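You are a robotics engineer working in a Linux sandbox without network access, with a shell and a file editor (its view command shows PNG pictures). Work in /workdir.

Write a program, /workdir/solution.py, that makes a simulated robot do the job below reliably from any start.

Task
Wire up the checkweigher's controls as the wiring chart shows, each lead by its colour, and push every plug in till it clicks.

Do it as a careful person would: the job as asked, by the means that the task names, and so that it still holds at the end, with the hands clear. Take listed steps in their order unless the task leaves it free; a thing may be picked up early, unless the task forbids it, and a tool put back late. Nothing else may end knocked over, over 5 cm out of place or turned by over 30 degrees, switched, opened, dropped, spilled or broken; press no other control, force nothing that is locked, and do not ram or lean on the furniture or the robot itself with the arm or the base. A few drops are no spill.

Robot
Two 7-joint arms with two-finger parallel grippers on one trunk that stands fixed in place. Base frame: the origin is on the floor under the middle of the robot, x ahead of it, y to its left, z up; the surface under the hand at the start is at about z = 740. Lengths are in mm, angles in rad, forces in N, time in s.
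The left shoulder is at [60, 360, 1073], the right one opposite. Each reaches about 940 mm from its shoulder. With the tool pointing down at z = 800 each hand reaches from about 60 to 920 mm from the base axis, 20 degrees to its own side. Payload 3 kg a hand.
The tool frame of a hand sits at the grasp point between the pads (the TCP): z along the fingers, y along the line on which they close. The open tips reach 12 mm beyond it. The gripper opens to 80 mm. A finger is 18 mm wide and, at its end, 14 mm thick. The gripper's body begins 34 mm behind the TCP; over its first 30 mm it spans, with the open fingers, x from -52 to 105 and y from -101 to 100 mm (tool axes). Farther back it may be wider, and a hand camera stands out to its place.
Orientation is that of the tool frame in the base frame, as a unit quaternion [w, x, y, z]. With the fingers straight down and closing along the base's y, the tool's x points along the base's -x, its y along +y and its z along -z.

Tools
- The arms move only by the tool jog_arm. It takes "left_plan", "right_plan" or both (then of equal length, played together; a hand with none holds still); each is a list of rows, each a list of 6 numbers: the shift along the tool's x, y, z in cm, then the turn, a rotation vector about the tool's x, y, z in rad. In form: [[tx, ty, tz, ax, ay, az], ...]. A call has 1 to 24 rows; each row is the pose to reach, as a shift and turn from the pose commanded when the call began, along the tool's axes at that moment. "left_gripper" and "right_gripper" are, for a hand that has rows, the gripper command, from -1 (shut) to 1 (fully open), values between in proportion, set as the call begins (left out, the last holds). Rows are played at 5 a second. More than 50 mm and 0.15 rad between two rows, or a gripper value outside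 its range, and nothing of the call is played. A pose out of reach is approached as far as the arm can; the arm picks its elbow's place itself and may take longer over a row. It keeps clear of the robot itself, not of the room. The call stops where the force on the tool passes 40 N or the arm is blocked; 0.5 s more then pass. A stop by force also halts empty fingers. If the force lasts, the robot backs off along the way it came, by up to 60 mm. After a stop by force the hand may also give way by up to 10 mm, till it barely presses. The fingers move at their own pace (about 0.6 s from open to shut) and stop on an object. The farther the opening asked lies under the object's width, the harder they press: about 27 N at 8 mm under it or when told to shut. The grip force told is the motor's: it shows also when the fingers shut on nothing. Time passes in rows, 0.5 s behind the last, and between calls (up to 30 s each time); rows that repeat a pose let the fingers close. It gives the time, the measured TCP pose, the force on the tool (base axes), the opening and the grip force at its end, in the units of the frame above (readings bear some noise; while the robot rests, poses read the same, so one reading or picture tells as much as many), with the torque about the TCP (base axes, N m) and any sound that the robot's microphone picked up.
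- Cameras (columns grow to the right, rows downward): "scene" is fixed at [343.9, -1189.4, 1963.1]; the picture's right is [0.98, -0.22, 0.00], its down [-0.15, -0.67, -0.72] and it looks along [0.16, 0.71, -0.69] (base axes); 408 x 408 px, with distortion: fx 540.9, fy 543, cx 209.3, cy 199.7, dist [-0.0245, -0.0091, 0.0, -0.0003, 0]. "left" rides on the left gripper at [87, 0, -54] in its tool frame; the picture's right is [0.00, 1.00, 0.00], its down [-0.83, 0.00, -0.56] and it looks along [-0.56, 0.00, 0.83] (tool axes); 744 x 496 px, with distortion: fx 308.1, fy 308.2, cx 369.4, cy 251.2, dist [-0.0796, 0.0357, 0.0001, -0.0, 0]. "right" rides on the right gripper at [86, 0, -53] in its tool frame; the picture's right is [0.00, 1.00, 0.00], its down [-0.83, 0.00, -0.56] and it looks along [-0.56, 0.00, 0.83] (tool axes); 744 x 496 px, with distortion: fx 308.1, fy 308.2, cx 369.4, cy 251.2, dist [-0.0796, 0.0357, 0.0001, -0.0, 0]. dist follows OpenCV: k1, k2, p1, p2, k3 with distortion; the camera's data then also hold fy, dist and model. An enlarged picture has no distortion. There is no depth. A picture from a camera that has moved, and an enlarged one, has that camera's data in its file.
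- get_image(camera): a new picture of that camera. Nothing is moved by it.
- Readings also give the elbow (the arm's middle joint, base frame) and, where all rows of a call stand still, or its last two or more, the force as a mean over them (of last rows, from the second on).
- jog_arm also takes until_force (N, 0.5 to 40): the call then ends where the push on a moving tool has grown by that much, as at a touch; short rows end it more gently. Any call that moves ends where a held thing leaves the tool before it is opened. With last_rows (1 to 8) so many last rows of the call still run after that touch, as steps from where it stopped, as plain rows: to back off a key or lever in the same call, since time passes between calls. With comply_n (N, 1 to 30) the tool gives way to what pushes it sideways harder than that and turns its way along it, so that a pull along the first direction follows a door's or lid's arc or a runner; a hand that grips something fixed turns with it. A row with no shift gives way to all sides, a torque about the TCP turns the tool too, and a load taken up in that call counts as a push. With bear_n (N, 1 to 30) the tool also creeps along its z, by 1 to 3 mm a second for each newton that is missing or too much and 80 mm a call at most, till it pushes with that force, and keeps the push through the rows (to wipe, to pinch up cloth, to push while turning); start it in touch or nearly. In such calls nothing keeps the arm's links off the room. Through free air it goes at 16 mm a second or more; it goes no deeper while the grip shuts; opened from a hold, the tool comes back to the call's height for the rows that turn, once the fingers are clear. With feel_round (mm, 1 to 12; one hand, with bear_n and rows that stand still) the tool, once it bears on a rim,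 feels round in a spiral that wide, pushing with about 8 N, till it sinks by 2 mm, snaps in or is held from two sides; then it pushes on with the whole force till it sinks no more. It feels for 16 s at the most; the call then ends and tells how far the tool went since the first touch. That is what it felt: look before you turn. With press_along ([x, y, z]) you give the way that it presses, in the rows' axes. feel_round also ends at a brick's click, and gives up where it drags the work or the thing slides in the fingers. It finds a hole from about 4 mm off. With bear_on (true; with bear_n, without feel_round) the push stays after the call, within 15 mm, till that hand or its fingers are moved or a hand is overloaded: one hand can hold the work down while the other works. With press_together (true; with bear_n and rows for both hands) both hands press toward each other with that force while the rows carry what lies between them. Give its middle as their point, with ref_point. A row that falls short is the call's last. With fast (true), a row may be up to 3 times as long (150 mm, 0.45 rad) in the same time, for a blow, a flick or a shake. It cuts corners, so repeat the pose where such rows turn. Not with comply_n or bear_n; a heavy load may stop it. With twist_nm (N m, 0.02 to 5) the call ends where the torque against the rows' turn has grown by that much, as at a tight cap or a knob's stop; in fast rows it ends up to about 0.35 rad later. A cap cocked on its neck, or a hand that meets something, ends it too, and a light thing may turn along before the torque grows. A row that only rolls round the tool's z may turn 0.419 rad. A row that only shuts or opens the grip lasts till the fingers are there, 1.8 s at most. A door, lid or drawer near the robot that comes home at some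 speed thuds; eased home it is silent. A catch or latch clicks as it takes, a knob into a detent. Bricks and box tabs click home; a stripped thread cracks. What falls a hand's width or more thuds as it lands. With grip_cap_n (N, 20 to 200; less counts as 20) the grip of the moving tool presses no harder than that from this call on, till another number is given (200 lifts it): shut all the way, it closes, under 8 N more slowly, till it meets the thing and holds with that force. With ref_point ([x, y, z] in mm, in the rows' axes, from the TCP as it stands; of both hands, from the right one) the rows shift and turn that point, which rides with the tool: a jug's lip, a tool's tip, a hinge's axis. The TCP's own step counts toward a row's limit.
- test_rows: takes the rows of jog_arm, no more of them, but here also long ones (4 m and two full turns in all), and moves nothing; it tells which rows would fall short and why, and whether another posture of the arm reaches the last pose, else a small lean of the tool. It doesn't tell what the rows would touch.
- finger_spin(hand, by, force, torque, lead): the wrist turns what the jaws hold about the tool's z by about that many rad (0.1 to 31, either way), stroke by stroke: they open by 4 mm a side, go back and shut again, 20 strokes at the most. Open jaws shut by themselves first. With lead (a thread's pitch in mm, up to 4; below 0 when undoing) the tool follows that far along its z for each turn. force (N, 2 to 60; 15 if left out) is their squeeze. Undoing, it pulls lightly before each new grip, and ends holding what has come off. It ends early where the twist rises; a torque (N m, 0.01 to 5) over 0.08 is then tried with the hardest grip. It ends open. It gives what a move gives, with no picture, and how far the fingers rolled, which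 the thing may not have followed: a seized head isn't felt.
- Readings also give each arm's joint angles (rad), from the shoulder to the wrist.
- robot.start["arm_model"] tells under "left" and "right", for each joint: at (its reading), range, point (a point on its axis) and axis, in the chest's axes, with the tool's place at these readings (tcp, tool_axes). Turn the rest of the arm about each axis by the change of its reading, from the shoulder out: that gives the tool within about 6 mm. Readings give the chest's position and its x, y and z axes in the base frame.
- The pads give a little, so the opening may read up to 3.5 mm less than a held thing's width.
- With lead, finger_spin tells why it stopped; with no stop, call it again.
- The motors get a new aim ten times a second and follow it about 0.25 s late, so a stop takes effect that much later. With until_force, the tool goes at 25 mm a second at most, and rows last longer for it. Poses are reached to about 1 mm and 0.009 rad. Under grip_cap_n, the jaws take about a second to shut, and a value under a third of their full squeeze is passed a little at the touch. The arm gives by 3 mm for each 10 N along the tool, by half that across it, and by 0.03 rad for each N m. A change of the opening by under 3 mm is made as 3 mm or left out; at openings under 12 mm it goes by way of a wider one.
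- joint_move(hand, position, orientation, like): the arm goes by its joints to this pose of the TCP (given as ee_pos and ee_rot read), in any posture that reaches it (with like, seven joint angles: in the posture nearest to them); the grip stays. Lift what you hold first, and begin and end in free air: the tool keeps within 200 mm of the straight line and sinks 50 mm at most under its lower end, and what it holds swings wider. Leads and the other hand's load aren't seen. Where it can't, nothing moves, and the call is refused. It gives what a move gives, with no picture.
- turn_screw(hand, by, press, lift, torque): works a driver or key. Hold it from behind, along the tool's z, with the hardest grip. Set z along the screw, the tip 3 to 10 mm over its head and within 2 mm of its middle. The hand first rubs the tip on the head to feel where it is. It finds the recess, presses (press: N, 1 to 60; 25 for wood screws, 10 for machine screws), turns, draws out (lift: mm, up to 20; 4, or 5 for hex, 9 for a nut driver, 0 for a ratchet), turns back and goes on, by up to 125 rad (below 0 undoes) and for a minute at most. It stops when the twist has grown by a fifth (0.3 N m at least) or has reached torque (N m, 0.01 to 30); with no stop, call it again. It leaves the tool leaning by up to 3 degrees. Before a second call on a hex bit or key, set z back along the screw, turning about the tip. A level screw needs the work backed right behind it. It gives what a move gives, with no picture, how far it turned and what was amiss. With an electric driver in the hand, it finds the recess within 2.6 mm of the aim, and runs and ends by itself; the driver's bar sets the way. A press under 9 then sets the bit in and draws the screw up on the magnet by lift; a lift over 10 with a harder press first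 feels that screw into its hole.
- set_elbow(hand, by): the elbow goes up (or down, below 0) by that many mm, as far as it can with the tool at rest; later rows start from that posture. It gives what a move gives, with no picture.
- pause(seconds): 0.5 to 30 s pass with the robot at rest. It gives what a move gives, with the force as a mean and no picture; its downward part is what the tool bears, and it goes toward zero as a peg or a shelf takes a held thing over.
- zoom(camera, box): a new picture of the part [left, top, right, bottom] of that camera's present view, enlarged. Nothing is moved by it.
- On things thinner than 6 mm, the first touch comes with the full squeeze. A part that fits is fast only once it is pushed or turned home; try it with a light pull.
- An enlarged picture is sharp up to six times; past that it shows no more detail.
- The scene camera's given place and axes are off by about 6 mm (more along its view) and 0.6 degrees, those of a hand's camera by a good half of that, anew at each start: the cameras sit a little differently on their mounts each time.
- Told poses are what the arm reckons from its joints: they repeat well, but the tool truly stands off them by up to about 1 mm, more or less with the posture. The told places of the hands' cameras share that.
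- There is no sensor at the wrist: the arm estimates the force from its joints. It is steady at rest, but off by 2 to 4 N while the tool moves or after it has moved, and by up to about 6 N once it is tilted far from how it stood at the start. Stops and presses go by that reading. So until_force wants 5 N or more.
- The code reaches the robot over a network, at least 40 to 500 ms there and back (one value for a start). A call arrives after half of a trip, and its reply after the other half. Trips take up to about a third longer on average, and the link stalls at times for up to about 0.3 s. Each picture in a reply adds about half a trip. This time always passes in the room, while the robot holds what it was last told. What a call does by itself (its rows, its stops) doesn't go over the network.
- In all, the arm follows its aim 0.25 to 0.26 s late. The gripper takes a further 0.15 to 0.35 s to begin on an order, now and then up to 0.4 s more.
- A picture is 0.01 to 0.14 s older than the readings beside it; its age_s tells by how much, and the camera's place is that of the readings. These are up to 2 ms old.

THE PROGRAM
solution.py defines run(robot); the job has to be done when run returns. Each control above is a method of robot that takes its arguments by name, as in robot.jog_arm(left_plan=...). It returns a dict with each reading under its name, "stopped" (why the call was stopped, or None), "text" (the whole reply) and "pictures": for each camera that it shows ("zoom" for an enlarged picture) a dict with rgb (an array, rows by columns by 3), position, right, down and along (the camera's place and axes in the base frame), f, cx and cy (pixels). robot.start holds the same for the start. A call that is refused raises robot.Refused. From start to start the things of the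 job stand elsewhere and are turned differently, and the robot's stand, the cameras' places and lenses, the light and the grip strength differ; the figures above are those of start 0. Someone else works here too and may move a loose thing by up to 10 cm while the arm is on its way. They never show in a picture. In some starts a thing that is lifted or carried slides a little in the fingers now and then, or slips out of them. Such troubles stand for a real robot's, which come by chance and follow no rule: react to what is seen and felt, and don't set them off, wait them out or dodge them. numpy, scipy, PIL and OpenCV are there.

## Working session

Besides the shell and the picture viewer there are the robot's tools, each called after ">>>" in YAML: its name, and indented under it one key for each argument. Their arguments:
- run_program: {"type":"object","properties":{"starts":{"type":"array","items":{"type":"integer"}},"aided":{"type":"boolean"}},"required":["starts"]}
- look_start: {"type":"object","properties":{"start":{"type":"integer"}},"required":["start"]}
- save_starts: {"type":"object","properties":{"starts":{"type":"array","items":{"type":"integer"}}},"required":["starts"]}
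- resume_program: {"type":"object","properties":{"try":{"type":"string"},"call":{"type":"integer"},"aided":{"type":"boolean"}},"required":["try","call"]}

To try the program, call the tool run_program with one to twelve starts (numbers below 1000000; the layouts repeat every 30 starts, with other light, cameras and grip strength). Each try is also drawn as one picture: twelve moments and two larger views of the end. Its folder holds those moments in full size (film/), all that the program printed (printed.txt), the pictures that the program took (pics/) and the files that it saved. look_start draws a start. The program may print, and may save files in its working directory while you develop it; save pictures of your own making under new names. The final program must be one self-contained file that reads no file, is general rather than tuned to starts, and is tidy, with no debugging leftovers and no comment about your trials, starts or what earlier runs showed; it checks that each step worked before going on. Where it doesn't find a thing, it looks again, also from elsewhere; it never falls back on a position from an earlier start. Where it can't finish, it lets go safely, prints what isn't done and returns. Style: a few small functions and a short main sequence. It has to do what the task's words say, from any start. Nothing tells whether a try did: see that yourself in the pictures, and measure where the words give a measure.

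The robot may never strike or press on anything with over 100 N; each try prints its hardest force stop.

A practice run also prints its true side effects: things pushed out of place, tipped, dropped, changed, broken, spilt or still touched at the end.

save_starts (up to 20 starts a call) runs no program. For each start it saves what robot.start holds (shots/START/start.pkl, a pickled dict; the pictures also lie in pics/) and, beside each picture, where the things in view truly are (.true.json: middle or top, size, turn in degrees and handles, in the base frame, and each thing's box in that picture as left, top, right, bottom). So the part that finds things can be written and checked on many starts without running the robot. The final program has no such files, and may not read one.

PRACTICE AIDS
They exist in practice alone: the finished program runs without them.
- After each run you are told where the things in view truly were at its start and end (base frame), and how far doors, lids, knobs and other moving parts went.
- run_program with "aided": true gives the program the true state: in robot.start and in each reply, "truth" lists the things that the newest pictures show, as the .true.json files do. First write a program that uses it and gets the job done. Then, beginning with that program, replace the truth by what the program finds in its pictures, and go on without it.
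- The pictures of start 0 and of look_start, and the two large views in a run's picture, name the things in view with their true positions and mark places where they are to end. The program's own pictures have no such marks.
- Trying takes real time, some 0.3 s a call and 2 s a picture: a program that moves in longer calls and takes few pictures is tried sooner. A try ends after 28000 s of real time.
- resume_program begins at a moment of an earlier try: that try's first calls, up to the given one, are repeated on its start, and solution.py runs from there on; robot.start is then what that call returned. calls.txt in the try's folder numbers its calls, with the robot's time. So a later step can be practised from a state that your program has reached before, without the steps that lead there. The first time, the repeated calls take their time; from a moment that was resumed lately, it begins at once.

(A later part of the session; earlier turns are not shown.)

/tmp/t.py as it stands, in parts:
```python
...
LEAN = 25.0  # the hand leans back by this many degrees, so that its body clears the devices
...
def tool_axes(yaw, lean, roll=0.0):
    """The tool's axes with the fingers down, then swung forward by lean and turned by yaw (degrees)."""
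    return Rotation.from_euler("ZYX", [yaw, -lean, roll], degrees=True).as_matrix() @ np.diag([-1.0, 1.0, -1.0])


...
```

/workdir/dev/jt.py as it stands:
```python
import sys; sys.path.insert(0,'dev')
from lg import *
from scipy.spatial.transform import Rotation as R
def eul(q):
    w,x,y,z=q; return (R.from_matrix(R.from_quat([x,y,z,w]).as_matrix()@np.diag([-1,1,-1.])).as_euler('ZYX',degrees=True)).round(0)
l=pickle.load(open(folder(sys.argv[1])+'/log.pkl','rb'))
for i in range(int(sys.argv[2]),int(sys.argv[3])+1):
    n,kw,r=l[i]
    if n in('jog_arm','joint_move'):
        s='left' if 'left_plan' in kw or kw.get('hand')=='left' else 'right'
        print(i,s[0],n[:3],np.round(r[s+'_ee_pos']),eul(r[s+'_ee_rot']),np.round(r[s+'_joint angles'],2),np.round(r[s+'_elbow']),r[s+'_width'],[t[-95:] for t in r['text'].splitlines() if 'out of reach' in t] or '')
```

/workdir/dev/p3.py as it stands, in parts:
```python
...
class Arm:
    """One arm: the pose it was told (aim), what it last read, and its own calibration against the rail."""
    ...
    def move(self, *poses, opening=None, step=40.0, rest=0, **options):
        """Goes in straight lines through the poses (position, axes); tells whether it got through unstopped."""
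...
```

```bash
cd /workdir; python3 dev/jt.py 12:10 130 141; cat dev/p1.py dev/p2.py dev/p3.py > /tmp/t.py; cat >> /tmp/t.py <<'E'

def run(robot):
    side = "left" if robot.start["left_ee_pos"][2] < 900 else "right"
    arm = Arm(robot, side)
    print(side, arm.position, robot.start[side + "_joint angles"])
    x = round(arm.position[0])
    goal = {484: (710, 72), 507: (660, -104), 521: (660, -104)}.get(x, (760, 72))
    seat = np.array([goal[0] - 22, goal[1], 788.])
    ax = tool_axes(0, LEAN)
    yaw = np.degrees(np.arctan2(arm.axes[1, 2], arm.axes[0, 2]))
    before = seat + [-34, 0, 30]
    mid = (arm.position + before) / 2
    tail = [(before, ax), (seat - [16, 0, 0], ax), (seat + [6, 0, 0], ax), (seat - 85 * ax[:, 2], ax), (seat + [-150, 0, 140], tool_axes(0, 0))]
    routes = {"direct": [], "mid5": [(mid, tool_axes(yaw / 2, 5))], "mid40": [(mid, tool_axes(yaw / 2, 40))],
              "both5": [(arm.position, tool_axes(yaw, 5)), (before, tool_axes(0, 5))],
              "turnfirst": [(arm.position, ax)], "turnlast": [(before, arm.axes)],
              "turn,5": [(arm.position, ax), (arm.position, tool_axes(0, 5)), (before, tool_axes(0, 5))],
              "-30,5": [(arm.position, tool_axes(-30, 25)), (arm.position, tool_axes(-30, 5)), (before, tool_axes(0, 5))],
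              "30,5": [(arm.position, tool_axes(30, 25)), (arm.position, tool_axes(30, 5)), (before, tool_axes(0, 5))]}
    for name, via in routes.items():
        rows = [np.r_[(p - arm.aim) @ arm.aim_axes / 10, Rotation.from_matrix(arm.aim_axes.T @ a).as_rotvec()].tolist() for p, a in via + tail]
        r = robot.test_rows(**{side + "_plan": rows})
        print(name, len(via), {k: v for k, v in r.items() if k not in ("truth", "pictures")})
E
cp /tmp/t.py solution.py
```

```text
131 l jog [642. 209. 877.] [-35.   0.   0.] [-0.6   0.66  0.9   1.99 -0.7   0.84  0.09] [ 289.  437. 1292.] 59.7 
134 l jog [600. 239. 780.] [-36. -25.  -0.] [-0.3   0.66  0.28  2.2  -1.34 -0.12  0.62] [ 311.  414. 1275.] 22.8 
135 l jog [628. 219. 760.] [-36. -25.  -0.] [-0.28  0.76  0.32  2.09 -1.28 -0.07  0.57] [ 331.  412. 1248.] 22.8 
136 l jog [628. 219. 757.] [-36. -25.   0.] [-0.27  0.77  0.3   2.08 -1.28 -0.08  0.58] [ 333.  409. 1246.] 22.5 
137 l jog [628. 219. 757.] [-36. -25.   0.] [-0.26  0.77  0.3   2.08 -1.28 -0.08  0.58] [ 333.  409. 1246.] 13.8 
138 l jog [582. 252. 776.] [-36. -25.   0.] [-0.01  0.63 -0.05  2.23 -1.36 -0.3   0.73] [ 312.  367. 1281.] 13.5 
139 l jog [583. 252. 818.] [-36. -25.   0.] [ 0.12  0.56 -0.19  2.11 -1.87 -0.38  1.31] [ 297.  346. 1297.] 13.5 
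140 l jog [643. 160. 818.] [-18. -25.  -0.] [ 0.84  0.88 -0.81  1.77 -1.81 -0.57  2.08] [ 291.  191. 1230.] 13.5 ['can: row 6 (row 6: joint 6, 7 at its end (1 is at the shoulder); short by 8.0 mm and 0.017 rad)']
141 l jog [643. 161. 818.] [-18. -25.  -0.] [ 0.84  0.88 -0.8   1.78 -1.8  -0.57  2.07] [ 291.  192. 1231.] 13.5 
```

>>> resume_program:
  try: "014_start15"
  call: 139
  aided: true

```text
start 15: the program ran to its end; ended at 232 s after 9 calls; force stops 0; side effects: weigher yellow lead b is still touched; picture: runs/015_start15/film.png
truly, at the start (base frame, mm): green lead middle [468.0, 94.0, 745.0]; green plug middle [572.0, 173.0, 747.0], turned -70.0 degrees; green plug middle [599.0, 94.0, 748.0], turned -76.0 degrees; yellow lead middle [402.0, 305.0, 742.0]; yellow plug middle [533.0, 296.0, 747.0], turned -113.0 degrees; yellow plug middle [501.0, 219.0, 747.0], turned -113.0 degrees; red lead middle [417.0, -24.0, 743.0]; red plug middle [555.0, 13.0, 748.0], turned -84.0 degrees; red plug middle [526.0, -70.0, 747.0], turned -91.0 degrees; blue lead middle [491.0, 52.0, 743.0]; blue plug middle [629.0, 44.0, 747.0], turned -109.0 degrees; blue plug middle [583.0, -32.0, 747.0], turned -108.0 degrees; black lead middle [417.0, -198.0, 743.0]; black plug middle [536.0, -142.0, 747.0], turned -83.0 degrees; black plug middle [545.0, -225.0, 747.0], turned -83.0 degrees
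truly, at the end (base frame, mm): green lead middle [573.0, 162.0, 760.0]; green plug middle [695.0, 215.0, 780.0], turned -90.0 degrees; green plug middle [695.0, 114.0, 780.0], turned -90.0 degrees; yellow lead middle [519.0, 343.0, 768.0]; yellow plug middle [695.0, 315.0, 780.0], turned -90.0 degrees; yellow plug middle [490.0, 229.0, 809.0], turned -136.0 degrees; red lead middle [428.0, -25.0, 743.0]; red plug middle [565.0, -44.0, 748.0], turned -113.0 degrees; red plug middle [526.0, -73.0, 747.0], turned -91.0 degrees; blue lead middle [574.0, -79.0, 761.0]; blue plug middle [695.0, -12.0, 780.0], turned -90.0 degrees; blue plug middle [695.0, -150.0, 779.0], turned -90.0 degrees; black lead middle [417.0, -198.0, 743.0]; black plug middle [536.0, -142.0, 747.0], turned -83.0 degrees; black plug middle [545.0, -225.0, 747.0], turned -83.0 degrees
left [484.3 234.1 817.5] [0.152, 0.272, 0.248, 2.506, 1.847, 0.11, -2.246]
direct 0 {'stopped': None, 'text': 'every row is in reach', 'every row is in reach': ''}
mid5 1 {'stopped': None, 'text': 'every row is in reach', 'every row is in reach': ''}
mid40 1 {'stopped': None, 'text': 'every row is in reach', 'every row is in reach': ''}
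both5 2 {'stopped': None, 'text': 'every row is in reach', 'every row is in reach': ''}
turnfirst 1 {'stopped': None, 'text': 'every row is in reach', 'every row is in reach': ''}
turnlast 1 {'stopped': None, 'text': 'every row is in reach', 'every row is in reach': ''}
turn,5 3 {'stopped': None, 'text': 'every row is in reach', 'every row is in reach': ''}
-30,5 3 {'stopped': None, 'text': 'every row is in reach', 'every row is in reach': ''}
30,5 3 {'stopped': None, 'text': 'every row is in reach', 'every row is in reach': ''}
```

```bash
cd /workdir; cat dev/p1.py dev/p2.py dev/p3.py > /tmp/t.py; cat >> /tmp/t.py <<'E'

def run(robot):
    side = "left" if robot.start["left_ee_pos"][2] < 900 else "right"
    arm = Arm(robot, side)
    print(side, arm.position, robot.start[side + "_joint angles"])
    x = round(arm.position[0])
    goal = {484: (710, 72), 507: (660, -104), 521: (660, -104)}.get(x, (760, 72))
    seat = np.array([goal[0] - 22, goal[1], 788.])
    ax = tool_axes(0, LEAN)
    yaw = np.degrees(np.arctan2(arm.axes[1, 2], arm.axes[0, 2]))
    before = seat + [-34, 0, 30]
    mid = (arm.position + before) / 2
    tail = [(seat - [16, 0, 0], ax), (seat + [6, 0, 0], ax), (seat - 85 * ax[:, 2], ax)]
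    for n in (2, 4, 8, 12, 20):
        via = [(arm.position + (before - arm.position) * k / n, tool_axes(yaw * (1 - k / n), LEAN)) for k in range(1, n + 1)]
        rows = [np.r_[(p - arm.aim) @ arm.aim_axes / 10, Rotation.from_matrix(arm.aim_axes.T @ a).as_rotvec()].tolist() for p, a in via + tail]
        r = robot.test_rows(**{side + "_plan": rows})
        print(n, r["text"])
E
cp /tmp/t.py solution.py
```

```text
(no output)
```

>>> resume_program:
  try: "014_start15"
  call: 139
  aided: true

```text
start 15: the program ran to its end; ended at 231 s after 5 calls; force stops 0; side effects: weigher yellow lead b is still touched; picture: runs/016_start15/film.png
truly, at the start (base frame, mm): green lead middle [468.0, 94.0, 745.0]; green plug middle [572.0, 173.0, 747.0], turned -70.0 degrees; green plug middle [599.0, 94.0, 748.0], turned -76.0 degrees; yellow lead middle [402.0, 305.0, 742.0]; yellow plug middle [533.0, 296.0, 747.0], turned -113.0 degrees; yellow plug middle [501.0, 219.0, 747.0], turned -113.0 degrees; red lead middle [417.0, -24.0, 743.0]; red plug middle [555.0, 13.0, 748.0], turned -84.0 degrees; red plug middle [526.0, -70.0, 747.0], turned -91.0 degrees; blue lead middle [491.0, 52.0, 743.0]; blue plug middle [629.0, 44.0, 747.0], turned -109.0 degrees; blue plug middle [583.0, -32.0, 747.0], turned -108.0 degrees; black lead middle [417.0, -198.0, 743.0]; black plug middle [536.0, -142.0, 747.0], turned -83.0 degrees; black plug middle [545.0, -225.0, 747.0], turned -83.0 degrees
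truly, at the end (base frame, mm): green lead middle [573.0, 162.0, 760.0]; green plug middle [695.0, 215.0, 780.0], turned -90.0 degrees; green plug middle [695.0, 114.0, 780.0], turned -90.0 degrees; yellow lead middle [519.0, 343.0, 768.0]; yellow plug middle [695.0, 315.0, 780.0], turned -90.0 degrees; yellow plug middle [490.0, 229.0, 809.0], turned -136.0 degrees; red lead middle [428.0, -25.0, 743.0]; red plug middle [565.0, -44.0, 748.0], turned -113.0 degrees; red plug middle [526.0, -73.0, 747.0], turned -91.0 degrees; blue lead middle [574.0, -79.0, 761.0]; blue plug middle [695.0, -12.0, 780.0], turned -90.0 degrees; blue plug middle [695.0, -150.0, 779.0], turned -90.0 degrees; black lead middle [417.0, -198.0, 743.0]; black plug middle [536.0, -142.0, 747.0], turned -83.0 degrees; black plug middle [545.0, -225.0, 747.0], turned -83.0 degrees
left [484.3 234.1 817.5] [0.152, 0.272, 0.248, 2.506, 1.847, 0.11, -2.246]
2 every row is in reach
4 every row is in reach
8 every row is in reach
12 every row is in reach
20 every row is in reach
```

```bash
cd /workdir; cat dev/p1.py dev/p2.py dev/p3.py > /tmp/t.py; cat >> /tmp/t.py <<'E'

def run(robot):
    side = "left" if robot.start["left_ee_pos"][2] < 900 else "right"
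    def show(t, r): print(t, r["time"], r[side + "_ee_pos"], r[side + "_joint angles"], r["stopped"], "out of reach" in r["text"], r[side + "_width"])
    class Rec:
        start = dict(robot.start); Refused = robot.Refused
        def __getattr__(self, name):
            def call(**kw):
                r = getattr(robot, name)(**kw); show(name, r); return r
            return call
    arm = Arm(Rec(), side)
    print(side, arm.position, robot.start[side + "_joint angles"])
    x = round(arm.position[0])
    goal = {484: (710, 72), 507: (660, -104), 521: (660, -104)}.get(x, (760, 72))
    seat = np.array([goal[0] - 22, goal[1], 788.])
    ax = tool_axes(0, LEAN)
    yaw = np.degrees(np.arctan2(arm.axes[1, 2], arm.axes[0, 2]))
    before = seat + [-34, 0, 30]
    arm.move(((arm.position * 2 + before) / 3, tool_axes(yaw * 2 / 3, 5)), step=20)
    arm.move(((arm.position + before) / 2, tool_axes(yaw / 3, 5)), step=20)
    arm.move((before, ax), step=20)
    arm.move((seat - [16, 0, 0], ax), step=10)
E
cp /tmp/t.py solution.py
```

```text
(no output)
```

>>> resume_program:
  try: "014_start15"
  call: 139
  aided: true

```text
start 15: the program ran to its end; ended at 237 s after 4 calls; force stops 0; side effects: weigher yellow lead b is still touched; picture: runs/017_start15/film.png
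truly, at the start (base frame, mm): green lead middle [468.0, 94.0, 745.0]; green plug middle [572.0, 173.0, 747.0], turned -70.0 degrees; green plug middle [599.0, 94.0, 748.0], turned -76.0 degrees; yellow lead middle [402.0, 305.0, 742.0]; yellow plug middle [533.0, 296.0, 747.0], turned -113.0 degrees; yellow plug middle [501.0, 219.0, 747.0], turned -113.0 degrees; red lead middle [417.0, -24.0, 743.0]; red plug middle [555.0, 13.0, 748.0], turned -84.0 degrees; red plug middle [526.0, -70.0, 747.0], turned -91.0 degrees; blue lead middle [491.0, 52.0, 743.0]; blue plug middle [629.0, 44.0, 747.0], turned -109.0 degrees; blue plug middle [583.0, -32.0, 747.0], turned -108.0 degrees; black lead middle [417.0, -198.0, 743.0]; black plug middle [536.0, -142.0, 747.0], turned -83.0 degrees; black plug middle [545.0, -225.0, 747.0], turned -83.0 degrees
truly, at the end (base frame, mm): green lead middle [573.0, 162.0, 759.0]; green plug middle [695.0, 215.0, 780.0], turned -90.0 degrees; green plug middle [695.0, 114.0, 780.0], turned -90.0 degrees; yellow lead middle [578.0, 198.0, 763.0]; yellow plug middle [695.0, 315.0, 780.0], turned -90.0 degrees; yellow plug middle [680.0, 72.0, 780.0], turned -90.0 degrees; red lead middle [428.0, -25.0, 743.0]; red plug middle [565.0, -44.0, 748.0], turned -113.0 degrees; red plug middle [526.0, -73.0, 747.0], turned -91.0 degrees; blue lead middle [574.0, -79.0, 761.0]; blue plug middle [695.0, -12.0, 780.0], turned -90.0 degrees; blue plug middle [695.0, -150.0, 779.0], turned -90.0 degrees; black lead middle [417.0, -198.0, 743.0]; black plug middle [536.0, -142.0, 747.0], turned -83.0 degrees; black plug middle [545.0, -225.0, 747.0], turned -83.0 degrees; wiring chart middle [933.0, -93.0, 873.0], turned -92.0 degrees
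left [484.3 234.1 817.5] [0.152, 0.272, 0.248, 2.506, 1.847, 0.11, -2.246]
jog_arm 232.1 [541.3, 179.8, 818.7] [0.799, 0.387, -0.384, 2.382, 0.45, 0.34, -0.504] None False 13.3
jog_arm 233.7 [597.7, 125.6, 818.3] [0.899, 0.553, -0.457, 2.122, 0.482, 0.471, -0.183] None False 13.3
jog_arm 235.2 [653.8, 72.0, 818.8] [1.051, 0.742, -0.527, 2.009, 0.571, 0.131, 0.154] None False 13.3
jog_arm 236.6 [672.3, 72.0, 789.0] [0.97, 0.833, -0.466, 1.916, 0.579, 0.119, 0.141] None False 13.3
```

>>> resume_program:
  try: "014_start12"
  call: 223
  aided: true

```text
start 12: the program ran to its end; ended at 463 s after 4 calls; force stops 0; side effects: weigher black lead a is still touched; picture: runs/018_start12/film.png
truly, at the start (base frame, mm): green lead middle [418.0, 48.0, 743.0]; green plug middle [526.0, 122.0, 747.0], turned -74.0 degrees; green plug middle [549.0, 41.0, 747.0], turned -74.0 degrees; yellow lead middle [418.0, 193.0, 743.0]; yellow plug middle [521.0, 274.0, 747.0], turned -70.0 degrees; yellow plug middle [549.0, 195.0, 747.0], turned -70.0 degrees; red lead middle [436.0, -170.0, 743.0]; red plug middle [560.0, -128.0, 747.0], turned -90.0 degrees; red plug middle [561.0, -212.0, 747.0], turned -90.0 degrees; blue lead middle [446.0, -60.0, 743.0]; blue plug middle [568.0, -13.0, 747.0], turned -87.0 degrees; blue plug middle [572.0, -97.0, 747.0], turned -87.0 degrees; black lead middle [415.0, -337.0, 743.0]; black plug middle [528.0, -270.0, 747.0], turned -78.0 degrees; black plug middle [545.0, -352.0, 747.0], turned -78.0 degrees
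truly, at the end (base frame, mm): green lead middle [523.0, 112.0, 759.0]; green plug middle [645.0, 165.0, 780.0], turned -90.0 degrees; green plug middle [645.0, 64.0, 780.0], turned -90.0 degrees; yellow lead middle [535.0, 144.0, 764.0]; yellow plug middle [645.0, 265.0, 780.0], turned -90.0 degrees; yellow plug middle [645.0, 22.0, 780.0], turned -90.0 degrees; red lead middle [541.0, -155.0, 761.0]; red plug middle [645.0, -20.0, 780.0], turned -90.0 degrees; red plug middle [645.0, -290.0, 780.0], turned -90.0 degrees; blue lead middle [525.0, -129.0, 758.0]; blue plug middle [645.0, -62.0, 780.0], turned -90.0 degrees; blue plug middle [645.0, -200.0, 780.0], turned -90.0 degrees; black lead middle [534.0, -242.0, 761.0]; black plug middle [630.0, -105.0, 780.0], turned -90.0 degrees; black plug middle [645.0, -375.0, 780.0], turned -90.0 degrees; wiring chart middle [859.0, -158.0, 873.0], turned -89.0 degrees
right [ 506.6 -275.7  818.2] [0.541, 0.291, -0.227, 2.489, 1.85, 0.192, -2.107]
jog_arm 457.4 [538.7, -219.3, 818.1] [0.976, 0.415, -0.6, 2.41, 0.681, 0.368, -0.625] None False 13.3
jog_arm 459.1 [571.3, -162.7, 818.1] [1.058, 0.532, -0.628, 2.241, 0.667, 0.457, -0.297] None False 13.3
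jog_arm 460.9 [604.6, -105.2, 818.6] [1.147, 0.661, -0.562, 2.187, 0.843, 0.061, -0.086] None False 13.3
jog_arm 462.7 [622.2, -104.9, 788.7] [1.049, 0.752, -0.475, 2.093, 0.909, 0.031, -0.155] None False 13.3
```

>>> resume_program:
  try: "012_start10"
  call: 139
  aided: true

```text
start 10: the program ran to its end; ended at 261 s after 4 calls; force stops 0; side effects: weigher yellow lead b is still touched; picture: runs/019_start10/film.png
truly, at the start (base frame, mm): green lead middle [508.0, 122.0, 743.0]; green plug middle [624.0, 183.0, 747.0], turned -81.0 degrees; green plug middle [638.0, 101.0, 747.0], turned -81.0 degrees; yellow lead middle [493.0, 297.0, 743.0]; yellow plug middle [621.0, 327.0, 747.0], turned -96.0 degrees; yellow plug middle [613.0, 244.0, 747.0], turned -96.0 degrees; red lead middle [527.0, -93.0, 743.0]; red plug middle [658.0, -91.0, 747.0], turned -108.0 degrees; red plug middle [632.0, -171.0, 747.0], turned -108.0 degrees; blue lead middle [523.0, 11.0, 743.0]; blue plug middle [647.0, 54.0, 747.0], turned -89.0 degrees; blue plug middle [648.0, -30.0, 747.0], turned -89.0 degrees; black lead middle [553.0, -302.0, 743.0]; black plug middle [675.0, -255.0, 747.0], turned -88.0 degrees; black plug middle [679.0, -339.0, 747.0], turned -88.0 degrees
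truly, at the end (base frame, mm): green lead middle [623.0, 162.0, 760.0]; green plug middle [745.0, 215.0, 780.0], turned -90.0 degrees; green plug middle [745.0, 114.0, 780.0], turned -90.0 degrees; yellow lead middle [581.0, 308.0, 767.0]; yellow plug middle [744.0, 315.0, 779.0], turned -90.0 degrees; yellow plug middle [621.0, 199.0, 803.0], turned -116.0 degrees; red lead middle [526.0, -95.0, 743.0]; red plug middle [658.0, -91.0, 747.0], turned -108.0 degrees; red plug middle [632.0, -172.0, 747.0], turned -105.0 degrees; blue lead middle [624.0, -82.0, 760.0]; blue plug middle [745.0, -12.0, 780.0], turned -90.0 degrees; blue plug middle [745.0, -150.0, 780.0], turned -90.0 degrees; black lead middle [553.0, -302.0, 743.0]; black plug middle [675.0, -255.0, 747.0], turned -88.0 degrees; black plug middle [679.0, -339.0, 747.0], turned -88.0 degrees; wiring chart middle [1008.0, 42.0, 873.0], turned -87.0 degrees
left [582.8 251.9 817.9] [0.124, 0.562, -0.187, 2.11, -1.869, -0.375, 1.307]
jog_arm 256.7 [600.3, 226.1, 817.1] [0.496, 0.726, -0.478, 1.789, -2.288, -0.572, 2.066] None True 13.5
jog_arm 257.8 [600.5, 224.2, 817.3] [0.504, 0.728, -0.483, 1.787, -2.285, -0.571, 2.079] None True 13.5
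jog_arm 259.1 [608.9, 210.2, 815.8] [0.565, 0.752, -0.536, 1.778, -2.21, -0.56, 2.091] None True 13.5
jog_arm 260.3 [615.0, 201.5, 813.6] [0.607, 0.77, -0.574, 1.777, -2.147, -0.552, 2.093] None True 13.5
```

```bash
cd /workdir; wc -l dev/p1.py dev/p2.py dev/p3.py dev/rec.py; cat dev/mk.sh; cat dev/p1.py
```

```text
  171 dev/p1.py
  169 dev/p2.py
  394 dev/p3.py
   38 dev/rec.py
  772 total
cd /workdir && cat dev/p1.py dev/p2.py dev/p3.py dev/rec.py > solution.py && python3 -c "import ast;ast.parse(open('solution.py').read())"
"""Wires the checkweigher: finds the rail and the plugs by camera, and clicks each plug into its socket."""
import cv2
import numpy as np
from scipy.ndimage import map_coordinates
from scipy.optimize import least_squares
from scipy.spatial.transform import Rotation

UP = np.array([0.0, 0.0, 1.0])
TABLE_Z = 740.0
SOCKET_Z = TABLE_Z + 39.7
PLUG_Z = TABLE_Z + 7.3  # the axis of a plug that lies on the table
GRIP_Z = TABLE_Z + 15.7  # the TCP when it grips such a plug, with the fingertips just off the table
CARRY_Z = TABLE_Z + 78.0
# The wiring chart: each lead's colour with its two sockets, in the order of work.
CHART = {"blue": ("port 4", "reject valve"), "green": ("port 1", "load cell"), "yellow": ("port 2", "photo eye"),
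         "red": ("port 3", "belt encoder"), "black": ("port 5", "warning beacon")}
COLOURS = {name: colour for colour, names in CHART.items() for name in names}
# The sockets' places along the rail, in mm to the left of port 3.
SOCKETS = {"photo eye": 285.0, "load cell": 185.0, "port 1": 84.0, "port 2": 42.0, "port 3": 0.0, "port 4": -42.0,
           "port 5": -84.0, "reject valve": -180.0, "belt encoder": -270.0, "warning beacon": -355.0}
PLATE_EDGE = -33.0  # the rail's foot plate reaches out to here, in mm from the sockets
BODY_HALF, PIN_TIP = 11.3, 29.1  # mm from the middle of a plug's coloured body
SEATED = -20.5  # where that middle stands, from its socket, when the plug is home
HUES = {"red": (0, 9), "yellow": (45, 12), "green": (130, 35), "blue": (222, 25)}  # middle and half width, degrees
FINGER_ROW = 330  # the fingers fill a hand camera's picture from this row on
LEAN = 25.0  # the hand leans back by this many degrees, so that its body clears the devices


# ---------------------------------------------------------------- geometry and pictures

def unit(v):
    return v / np.linalg.norm(v, axis=-1, keepdims=True)


def heading(yaw):
    return np.array([np.cos(np.radians(yaw)), np.sin(np.radians(yaw)), 0.0])


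def tool_axes(yaw, lean, roll=0.0):
    """The tool's axes with the fingers down, then swung forward by lean and turned by yaw (degrees)."""
    return Rotation.from_euler("ZYX", [yaw, -lean, roll], degrees=True).as_matrix() @ np.diag([-1.0, 1.0, -1.0])


class Rail:
    """The row of sockets. Its frame has the origin at port 3, x into the sockets and y along the row."""

    def __init__(self, x, y, yaw):
        self.origin, self.yaw = np.array([x, y, SOCKET_Z]), yaw
        self.axes = np.array([heading(yaw), heading(yaw + 90), UP])

    def point(self, ahead, left, up=0.0):
        return self.origin + np.array([ahead, left, up]) @ self.axes

    def socket(self, name):
        return self.point(0, SOCKETS[name])

    def local(self, points):
        return (points - self.origin) @ self.axes.T


class View:
    """A picture with its camera. mount holds the camera's shift (mm) and turn (rad) from its told place."""

    def __init__(self, picture, mount=np.zeros(6)):
        self.picture, self.rgb = picture, picture["rgb"]
        told = np.array([picture["right"], picture["down"], picture["along"]], float).T
        self.eye = np.array(picture["position"], float) + told @ mount[:3]
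        self.axes = told @ Rotation.from_rotvec(mount[3:]).as_matrix()
        self.focal = np.array([picture["f"], picture.get("fy", picture["f"])])
        self.centre = np.array([picture["cx"], picture["cy"]])
        self.dist = picture.get("dist", np.zeros(5))

    def project(self, points):
        local = (points - self.eye) @ self.axes
        flat = local[..., :2] / np.maximum(local[..., 2:], 1.0)
        r2 = np.minimum((flat ** 2).sum(-1, keepdims=True), 4.0)
        return self.centre + self.focal * flat * (1 + self.dist[0] * r2 + self.dist[1] * r2 ** 2)

    def shows(self, points, margin=0):
        pixel = self.project(points)
        return ((pixel >= margin) & (pixel < np.array(self.rgb.shape[1::-1]) - margin)).all(-1)

    def sample(self, image, points):
        """The image's values where a grid of points in space appears."""
        pixel = self.project(points).astype(np.float32)
        return cv2.remap(image, pixel[..., 0], pixel[..., 1], cv2.INTER_LINEAR)


def plane_grid(origin, row_axis, rows, column_axis, columns):
    return origin + rows[:, None, None] * row_axis + columns[None, :, None] * column_axis


# ---------------------------------------------------------------- finding the rail

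def socket_map(view, face_x):
    """How much each spot of the upright plane x = face_x looks like a socket; returns a lookup for points."""
    heights, lefts = np.arange(-90.0, 90.0), np.arange(-750.0, 750.0)
    grid = plane_grid(np.array([face_x, 0, SOCKET_Z]), UP, heights, heading(90), lefts)
    grey = view.sample(view.rgb.mean(2).astype(np.float32), grid)
    radius = np.hypot(*np.mgrid[-12:13, -12:13])
    ring = cv2.GaussianBlur(((radius > 4.3) & (radius < 9.5)).astype(np.float32), (0, 0), 1.2)
    match = np.pad(cv2.matchTemplate(grey, ring, cv2.TM_CCOEFF_NORMED), 12)
    hole = np.pad(cv2.matchTemplate(grey, ring[5:-5, 5:-5], cv2.TM_CCOEFF_NORMED), 7)
    score = cv2.dilate(np.clip(match, 0, 1) * np.clip(hole, 0, 1) * view.shows(grid, 10), np.ones((3, 3)))

    def lookup(points):
        hit = view.eye + (points - view.eye) * (face_x - view.eye[0]) / (points[..., :1] - view.eye[0])
        return map_coordinates(score, [hit[..., 2] - SOCKET_Z - heights[0], hit[..., 1] - lefts[0]], order=1)
    return lookup


def find_rail(view):
    """The rail's place that puts most of its sockets on socket-like spots, or None."""
    lefts, offsets = np.arange(-300.0, 300.0, 2), np.array(list(SOCKETS.values()))
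    best = (0.0, None)
    for face_x in np.arange(view.eye[0] + 150, 900, 50):
        lookup, aheads = socket_map(view, face_x), face_x + np.arange(-26.0, 26.0, 2)
        origins = plane_grid(UP * SOCKET_Z, heading(0), aheads, heading(90), lefts)
        for yaw in np.arange(-20.0, 20.5, 1.0):
            total = lookup(origins[:, :, None] + offsets[:, None] * heading(yaw + 90)).sum(-1)
            i, j = np.unravel_index(total.argmax(), total.shape)
            if total[i, j] > best[0]:
                best = (total[i, j], Rail(aheads[i], lefts[j], yaw))
    return best[1] if best[0] > 2.0 else None


def socket_centre(view, rail, name, reach):
    """The point of the rail's face, within reach of the socket, round which the picture is most symmetric."""
    guess, scale, size = rail.socket(name), 4, 11
    if not view.shows(guess, 25) or unit(guess - view.eye) @ rail.axes[0] < 0.45:
        return None
    span = np.arange(-(reach + size) * scale, (reach + size) * scale + 1) / scale
    patch = view.sample(view.rgb.astype(np.float32), plane_grid(guess, UP, span, rail.axes[1], span))
    radius = np.hypot(*np.mgrid[-size * scale:size * scale + 1, -size * scale:size * scale + 1]) / scale
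    inner = slice(size * scale, -size * scale)

    def total(image, weights):
        return cv2.filter2D(image, cv2.CV_64F, weights)[inner, inner]

    patch = (patch - patch.mean((0, 1))).astype(np.float64)
    rings = [np.clip(1 - np.abs(radius - r) / 0.6, 0, 1) for r in np.arange(0, size - 0.5, 0.6)]
    disc = sum(rings)
    level = (total(patch, disc) ** 2).sum(-1) / disc.sum()
    explained = sum((total(patch, ring) ** 2).sum(-1) / ring.sum() for ring in rings) - level
    share = explained / (total((patch ** 2).sum(-1), disc) - level + 20 * disc.sum())
    i, j = np.unravel_index(share.argmax(), share.shape)
    if share[i, j] < 0.6 or min(i, j) == 0 or max(i, j) == len(share) - 1:
        return None
    peak = [(a - c) / (2 * (a - 2 * b + c)) for a, b, c in (share[i - 1:i + 2, j], share[i, j - 1:j + 2])]
    return guess + ((i + peak[0]) / scale - reach) * UP + ((j + peak[1]) / scale - reach) * rail.axes[1]


def fit_rail(pictures, rail, mount):
    """Fits the rail's place and the camera's mounting to the sockets in several pictures."""
    for reach in (10, 4):
        seen = []
        for picture in pictures:
            view = View(picture, mount)
            centres = {name: socket_centre(view, rail, name, reach) for name in SOCKETS}
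            seen += [(picture, name, unit((c - view.eye) @ view.axes)) for name, c in centres.items() if c is not None]

        def misses(guess):
            place, errors = Rail(*guess[:3]), [guess[3:] / [3, 3, 6, 0.006, 0.006, 0.006]]
            for picture, name, ray in seen:
                view = View(picture, guess[3:])
                errors.append(np.cross((place.socket(name) - view.eye) @ view.axes, ray) / 0.4)
            return np.concatenate(errors)

        fit = least_squares(misses, [*rail.origin[:2], rail.yaw, *mount], loss="soft_l1", x_scale="jac")
        rail, mount = Rail(*fit.x[:3]), fit.x[3:]
    return rail, mount, len(seen), np.sqrt(np.mean(fit.fun[6:] ** 2)) * 0.4
```

```bash
cd /workdir; cat dev/p2.py
```

```text
# ---------------------------------------------------------------- finding the plugs

class Plug:
    """The middle of a plug's coloured body, the way its pin points, and how well a picture bore that out."""

    def __init__(self, centre, direction, score=0.0):
        self.centre, self.direction, self.score = centre, direction, score
        self.yaw = np.degrees(np.arctan2(direction[1], direction[0]))
        self.pitch = np.degrees(np.arcsin(direction[2]))
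        self.axes = np.array([direction, heading(self.yaw + 90), np.cross(direction, heading(self.yaw + 90))])

    def overlaps(self, others):
        return any((np.abs(other.axes[:2] @ (self.centre - other.centre)) < [35, 10]).all() for other in others)


def ramp(value, low, high):
    return np.clip((value - low) / (high - low), 0, 1)


def colour_masks(rgb, seen):
    """A soft mask for each lead colour in a picture of the grey table."""
    pale = seen & (rgb.min(2) > 0.65 * rgb.max(2))
    grey = np.median(rgb[pale], axis=0) if pale.any() else 160.0
    hue, saturation, value = cv2.split(cv2.cvtColor((rgb / grey).astype(np.float32), cv2.COLOR_RGB2HSV))
    vivid = ramp(saturation, 0.25, 0.55) * ramp(value, 0.08, 0.2)
    masks = {colour: vivid * ramp(np.abs((hue - middle + 180) % 360 - 180), width + 6, width)
             for colour, (middle, width) in HUES.items()}
    around = cv2.morphologyEx(cv2.blur(value * seen, (5, 5)), cv2.MORPH_CLOSE, np.ones((31, 31)))
    masks["black"] = ramp(value / (around + 0.01), 0.66, 0.45) * (1 - np.clip(2 * sum(masks.values()), 0, 1))
    return {colour: (mask * seen).astype(np.float32) for colour, mask in masks.items()}


def colour_of(view, plug):
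    """The colour of a plug's body."""
    spots = plane_grid(plug.centre, plug.axes[0], np.arange(-14.0, -6), plug.axes[1], np.arange(-3.0, 4))
    masks = colour_masks(view.rgb.astype(np.float32), np.ones(view.rgb.shape[:2], bool))
    shares = {colour: view.sample(masks[colour], spots).mean() for colour in HUES}
    return max(shares, key=shares.get) if max(shares.values()) > 0.5 else "black"


class TableMap:
    """The table in front of the rail as one view shows it: a 1 mm grid at the plugs' height, with a mask per colour."""
    AHEAD, LEFT = np.arange(-420.0, 0.0), np.arange(-700.0, 650.0)

    def __init__(self, view, rail):
        self.view, self.rail = view, rail
        grid = plane_grid(rail.point(0, 0, PLUG_Z - SOCKET_Z), rail.axes[0], self.AHEAD, rail.axes[1], self.LEFT)
        self.seen = view.shows(grid, 2) & (view.project(grid)[..., 1] < FINGER_ROW)
        self.masks = colour_masks(view.sample(view.rgb, grid).astype(np.float32), self.seen)
        self.masks["black"][self.AHEAD > PLATE_EDGE - 6] = 0

    def cells(self, points):
        """The rows and columns of the map in which the camera sees these points."""
        eye = self.view.eye
        local = self.rail.local(eye + (points - eye) * (PLUG_Z - eye[2]) / (points[..., 2:] - eye[2]))
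        return np.array([local[..., 0] - self.AHEAD[0], local[..., 1] - self.LEFT[0]])

    def likeness(self, colour, centres, yaw):
        """How well plugs at these centres would cover the colour's mask and leave their surroundings free of it."""
        axis, sight = heading(yaw), unit(centres.mean(0) - self.view.eye)
        across = unit(np.cross(axis, sight))
        end = BODY_HALF + 4.5 * abs(axis @ sight) / np.linalg.norm(np.cross(axis, sight))

        def cover(along, beside):
            spots = plane_grid(np.zeros(3), axis, np.array(along), across, np.array(beside)).reshape(-1, 3)
            return map_coordinates(self.masks[colour], self.cells(centres[:, None] + spots), order=1).mean(1)

        def free(along, beside):  # one side may lie in shadow or next to a cable
            lesser, greater = np.sort([cover(along, [-beside]), cover(along, [beside])], axis=0)
            return 1 - 0.55 * lesser - 0.15 * greater

        body = cover(np.linspace(1.5 - end, end - 1.5, 7), [-4.8, -3, 3, 4.8])
        tail = cover(-end - np.array([3, 6, 9, 12, 18, 24]), [-1, 1])
        front = cover(end + np.array([3, 6, 14, 20, 26]), [-3, 0, 3])
        return (body ** 2 * (0.4 + 0.6 * tail) * (1 - 0.7 * front)
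                * free(np.linspace(-9, 9, 5), 9) * free(-end - np.array([2, 4, 7, 10]), 6.5))

    def candidates(self, colour):
        """What looks like a loose plug of this colour, best first."""
        disc = (np.hypot(*np.mgrid[-5:6, -5:6]) <= 5).astype(np.float32)
        thick = cv2.GaussianBlur(cv2.filter2D(self.masks[colour], -1, disc / disc.sum()), (0, 0), 2)
        thick[self.AHEAD > PLATE_EDGE] = 0
        peaks = np.argwhere((thick > 0.55) & (thick == cv2.dilate(thick, np.ones((11, 11)))))
        steps, yaws = np.arange(-9.0, 10, 1.5), np.arange(-180, 180, 8)
        nearby = plane_grid(np.zeros(3), heading(0), steps, heading(90), steps).reshape(-1, 3)
        found, kept = [], []
        for i, j in peaks[np.argsort(-thick[tuple(peaks.T)])][:20]:
            spots = self.rail.point(self.AHEAD[i], self.LEFT[j], PLUG_Z - SOCKET_Z) + nearby
            scores = np.array([self.likeness(colour, spots, yaw) for yaw in yaws])
            a, b = np.unravel_index(scores.argmax(), scores.shape)
            found.append(Plug(spots[b], heading(yaws[a]), scores[a, b]))
        for plug in sorted(found, key=lambda p: -p.score):
            if plug.score > 0.25 and all(np.linalg.norm(plug.centre - other.centre) > 13 for other in kept):
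                kept.append(plug)
        return kept

    def clutter(self, plug, colour, hanging, points):
        """How much there is over these points of the table besides the plug; hanging names the leads in sockets."""
        raised = points + 33 * ramp(self.rail.local(points)[..., :1], -190, -60) * UP
        ends = [tuple(self.cells(plug.centre + s * plug.direction)[::-1].round().astype(int).tolist()) for s in (-70, 24)]
        total = 1 - map_coordinates(self.seen.astype(np.float32), self.cells(points), order=1, mode="nearest")
        for name, mask in self.masks.items():
            if name in (colour, "black"):
                mask = cv2.line(mask.copy(), *ends, 0, 22)
            total += map_coordinates(mask, self.cells(raised if name in hanging else points), order=1)
        return ramp(total, 0.3, 0.8)


def plug_lines(*lines):
    """Lines on a plug's surface, each from one (station, radius, angle from the camera's side) to another."""
    station, radius, angle = np.linspace(*np.moveaxis(np.array(lines, float), 1, 0), 9, axis=1).transpose(2, 0, 1)
    half = np.stack([station, radius * np.sin(np.radians(angle)), radius * np.cos(np.radians(angle))], -1)
    return np.concatenate([half, half * [1, -1, 1]])


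BODY_LINES = [[(-9.5, 6.9, 90), (11, 6.9, 90)], [(12, 7.4, 90), (19.5, 7.4, 90)], [(-13, 4.2, 90), (-21, 2.9, 90)],
              [(11.3, 6.9, 0), (11.3, 6.9, 65)], [(-11.3, 4.8, 90), (-10.3, 6.5, 90)]]
SLEEVE_LINES = [[(-11.3, 4.4, 0), (-11.3, 4.4, 80)], [(-21.2, 2.9, 0), (-21.2, 2.9, 90)]]
LOOSE_LINES = plug_lines(*BODY_LINES, [(20, 7.2, 0), (20, 7.2, 65)], [(22, 2.7, 90), (27, 2.7, 90)])
SEATED_LINES = plug_lines(*BODY_LINES, *SLEEVE_LINES, [(-24, 2.2, 90), (-32, 2.2, 90)])
HELD_LINES = plug_lines(*SLEEVE_LINES, [(20, 7.3, 0), (20, 7.3, 45)], [(11.3, 6.9, 0), (11.3, 6.9, 50)],
                        [(-9.6, 6.9, 75), (-9.6, 6.9, 145)])


def edge_lookup(view, blur):
    """Returns a function that tells, from 0 to 1, how well curves in space follow edges in the picture."""
    gy, gx = np.gradient(cv2.GaussianBlur(np.sqrt(view.rgb.astype(np.float32)), (0, 0), blur), axis=(0, 1))
    tensor = np.dstack([(a * b).sum(2) for a, b in ((gx, gx), (gx, gy), (gy, gy))])
    floor = 4 * np.median(np.sqrt(tensor[..., 0] + tensor[..., 2])) + 0.06 / blur

    def lookup(curves):
        pixel = view.project(curves).astype(np.float32)
        tx, ty = np.moveaxis(unit(np.gradient(pixel, axis=-2)), -1, 0)
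        values = cv2.remap(tensor, pixel.reshape(len(pixel), -1, 2), None, cv2.INTER_LINEAR)
        xx, xy, yy = np.moveaxis(values.reshape(*tx.shape, 3), -1, 0)
        across = np.sqrt(np.maximum(xx * ty ** 2 - 2 * xy * tx * ty + yy * tx ** 2, 0))
        along = np.sqrt(np.maximum(xx * tx ** 2 + 2 * xy * tx * ty + yy * ty ** 2, 0))
        return (np.maximum(across - along, 0) / (across + floor)).mean((1, 2))
    return lookup


def fit_plug(view, plug, lines, blur, spans):
    """Moves a plug till its lines lie on the picture's edges, blurred by blur (mm).

    spans tells how far it may be off (mm): ahead, sideways, sideways at its nut alone, up at its rear, up at its nut.
    """
    on_edges = edge_lookup(view, blur * view.focal[0] / ((plug.centre - view.eye) @ view.axes[:, 2]))

    def placed(shares):
        ahead, left, swing, rear_up, nut_up = (shares * spans).T
        direction = unit(np.c_[np.full(len(shares), 30), swing, nut_up - rear_up] @ plug.axes)
        return plug.centre + np.c_[ahead - 10, left, rear_up] @ plug.axes + 10 * direction, direction

    def score(shares):
        centre, direction = placed(shares)
        side = unit(np.cross(view.eye - centre, direction))
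        frames = np.stack([direction, side, np.cross(direction, side)], 1)
        return on_edges(centre[:, None, None] + lines @ frames[:, None]) - 0.05 * (shares ** 2).sum(1)

    random, free = np.random.default_rng(0), np.array(spans) > 0
    shares = random.uniform(-1, 1, (16000, 5)) * free
    for spread in (0.1, 0.07, 0.05, 0.03, 0.02, 0.01):
        scores = np.concatenate([score(part) for part in np.array_split(shares, 8)])
        best = shares[np.argsort(-scores)[:40]]
        shares = np.r_[best, np.repeat(best, 40, 0) + random.normal(0, spread, (1600, 5)) * free]
    centre, direction = placed(best[:1])
    return Plug(centre[0], direction[0], scores.max())
```

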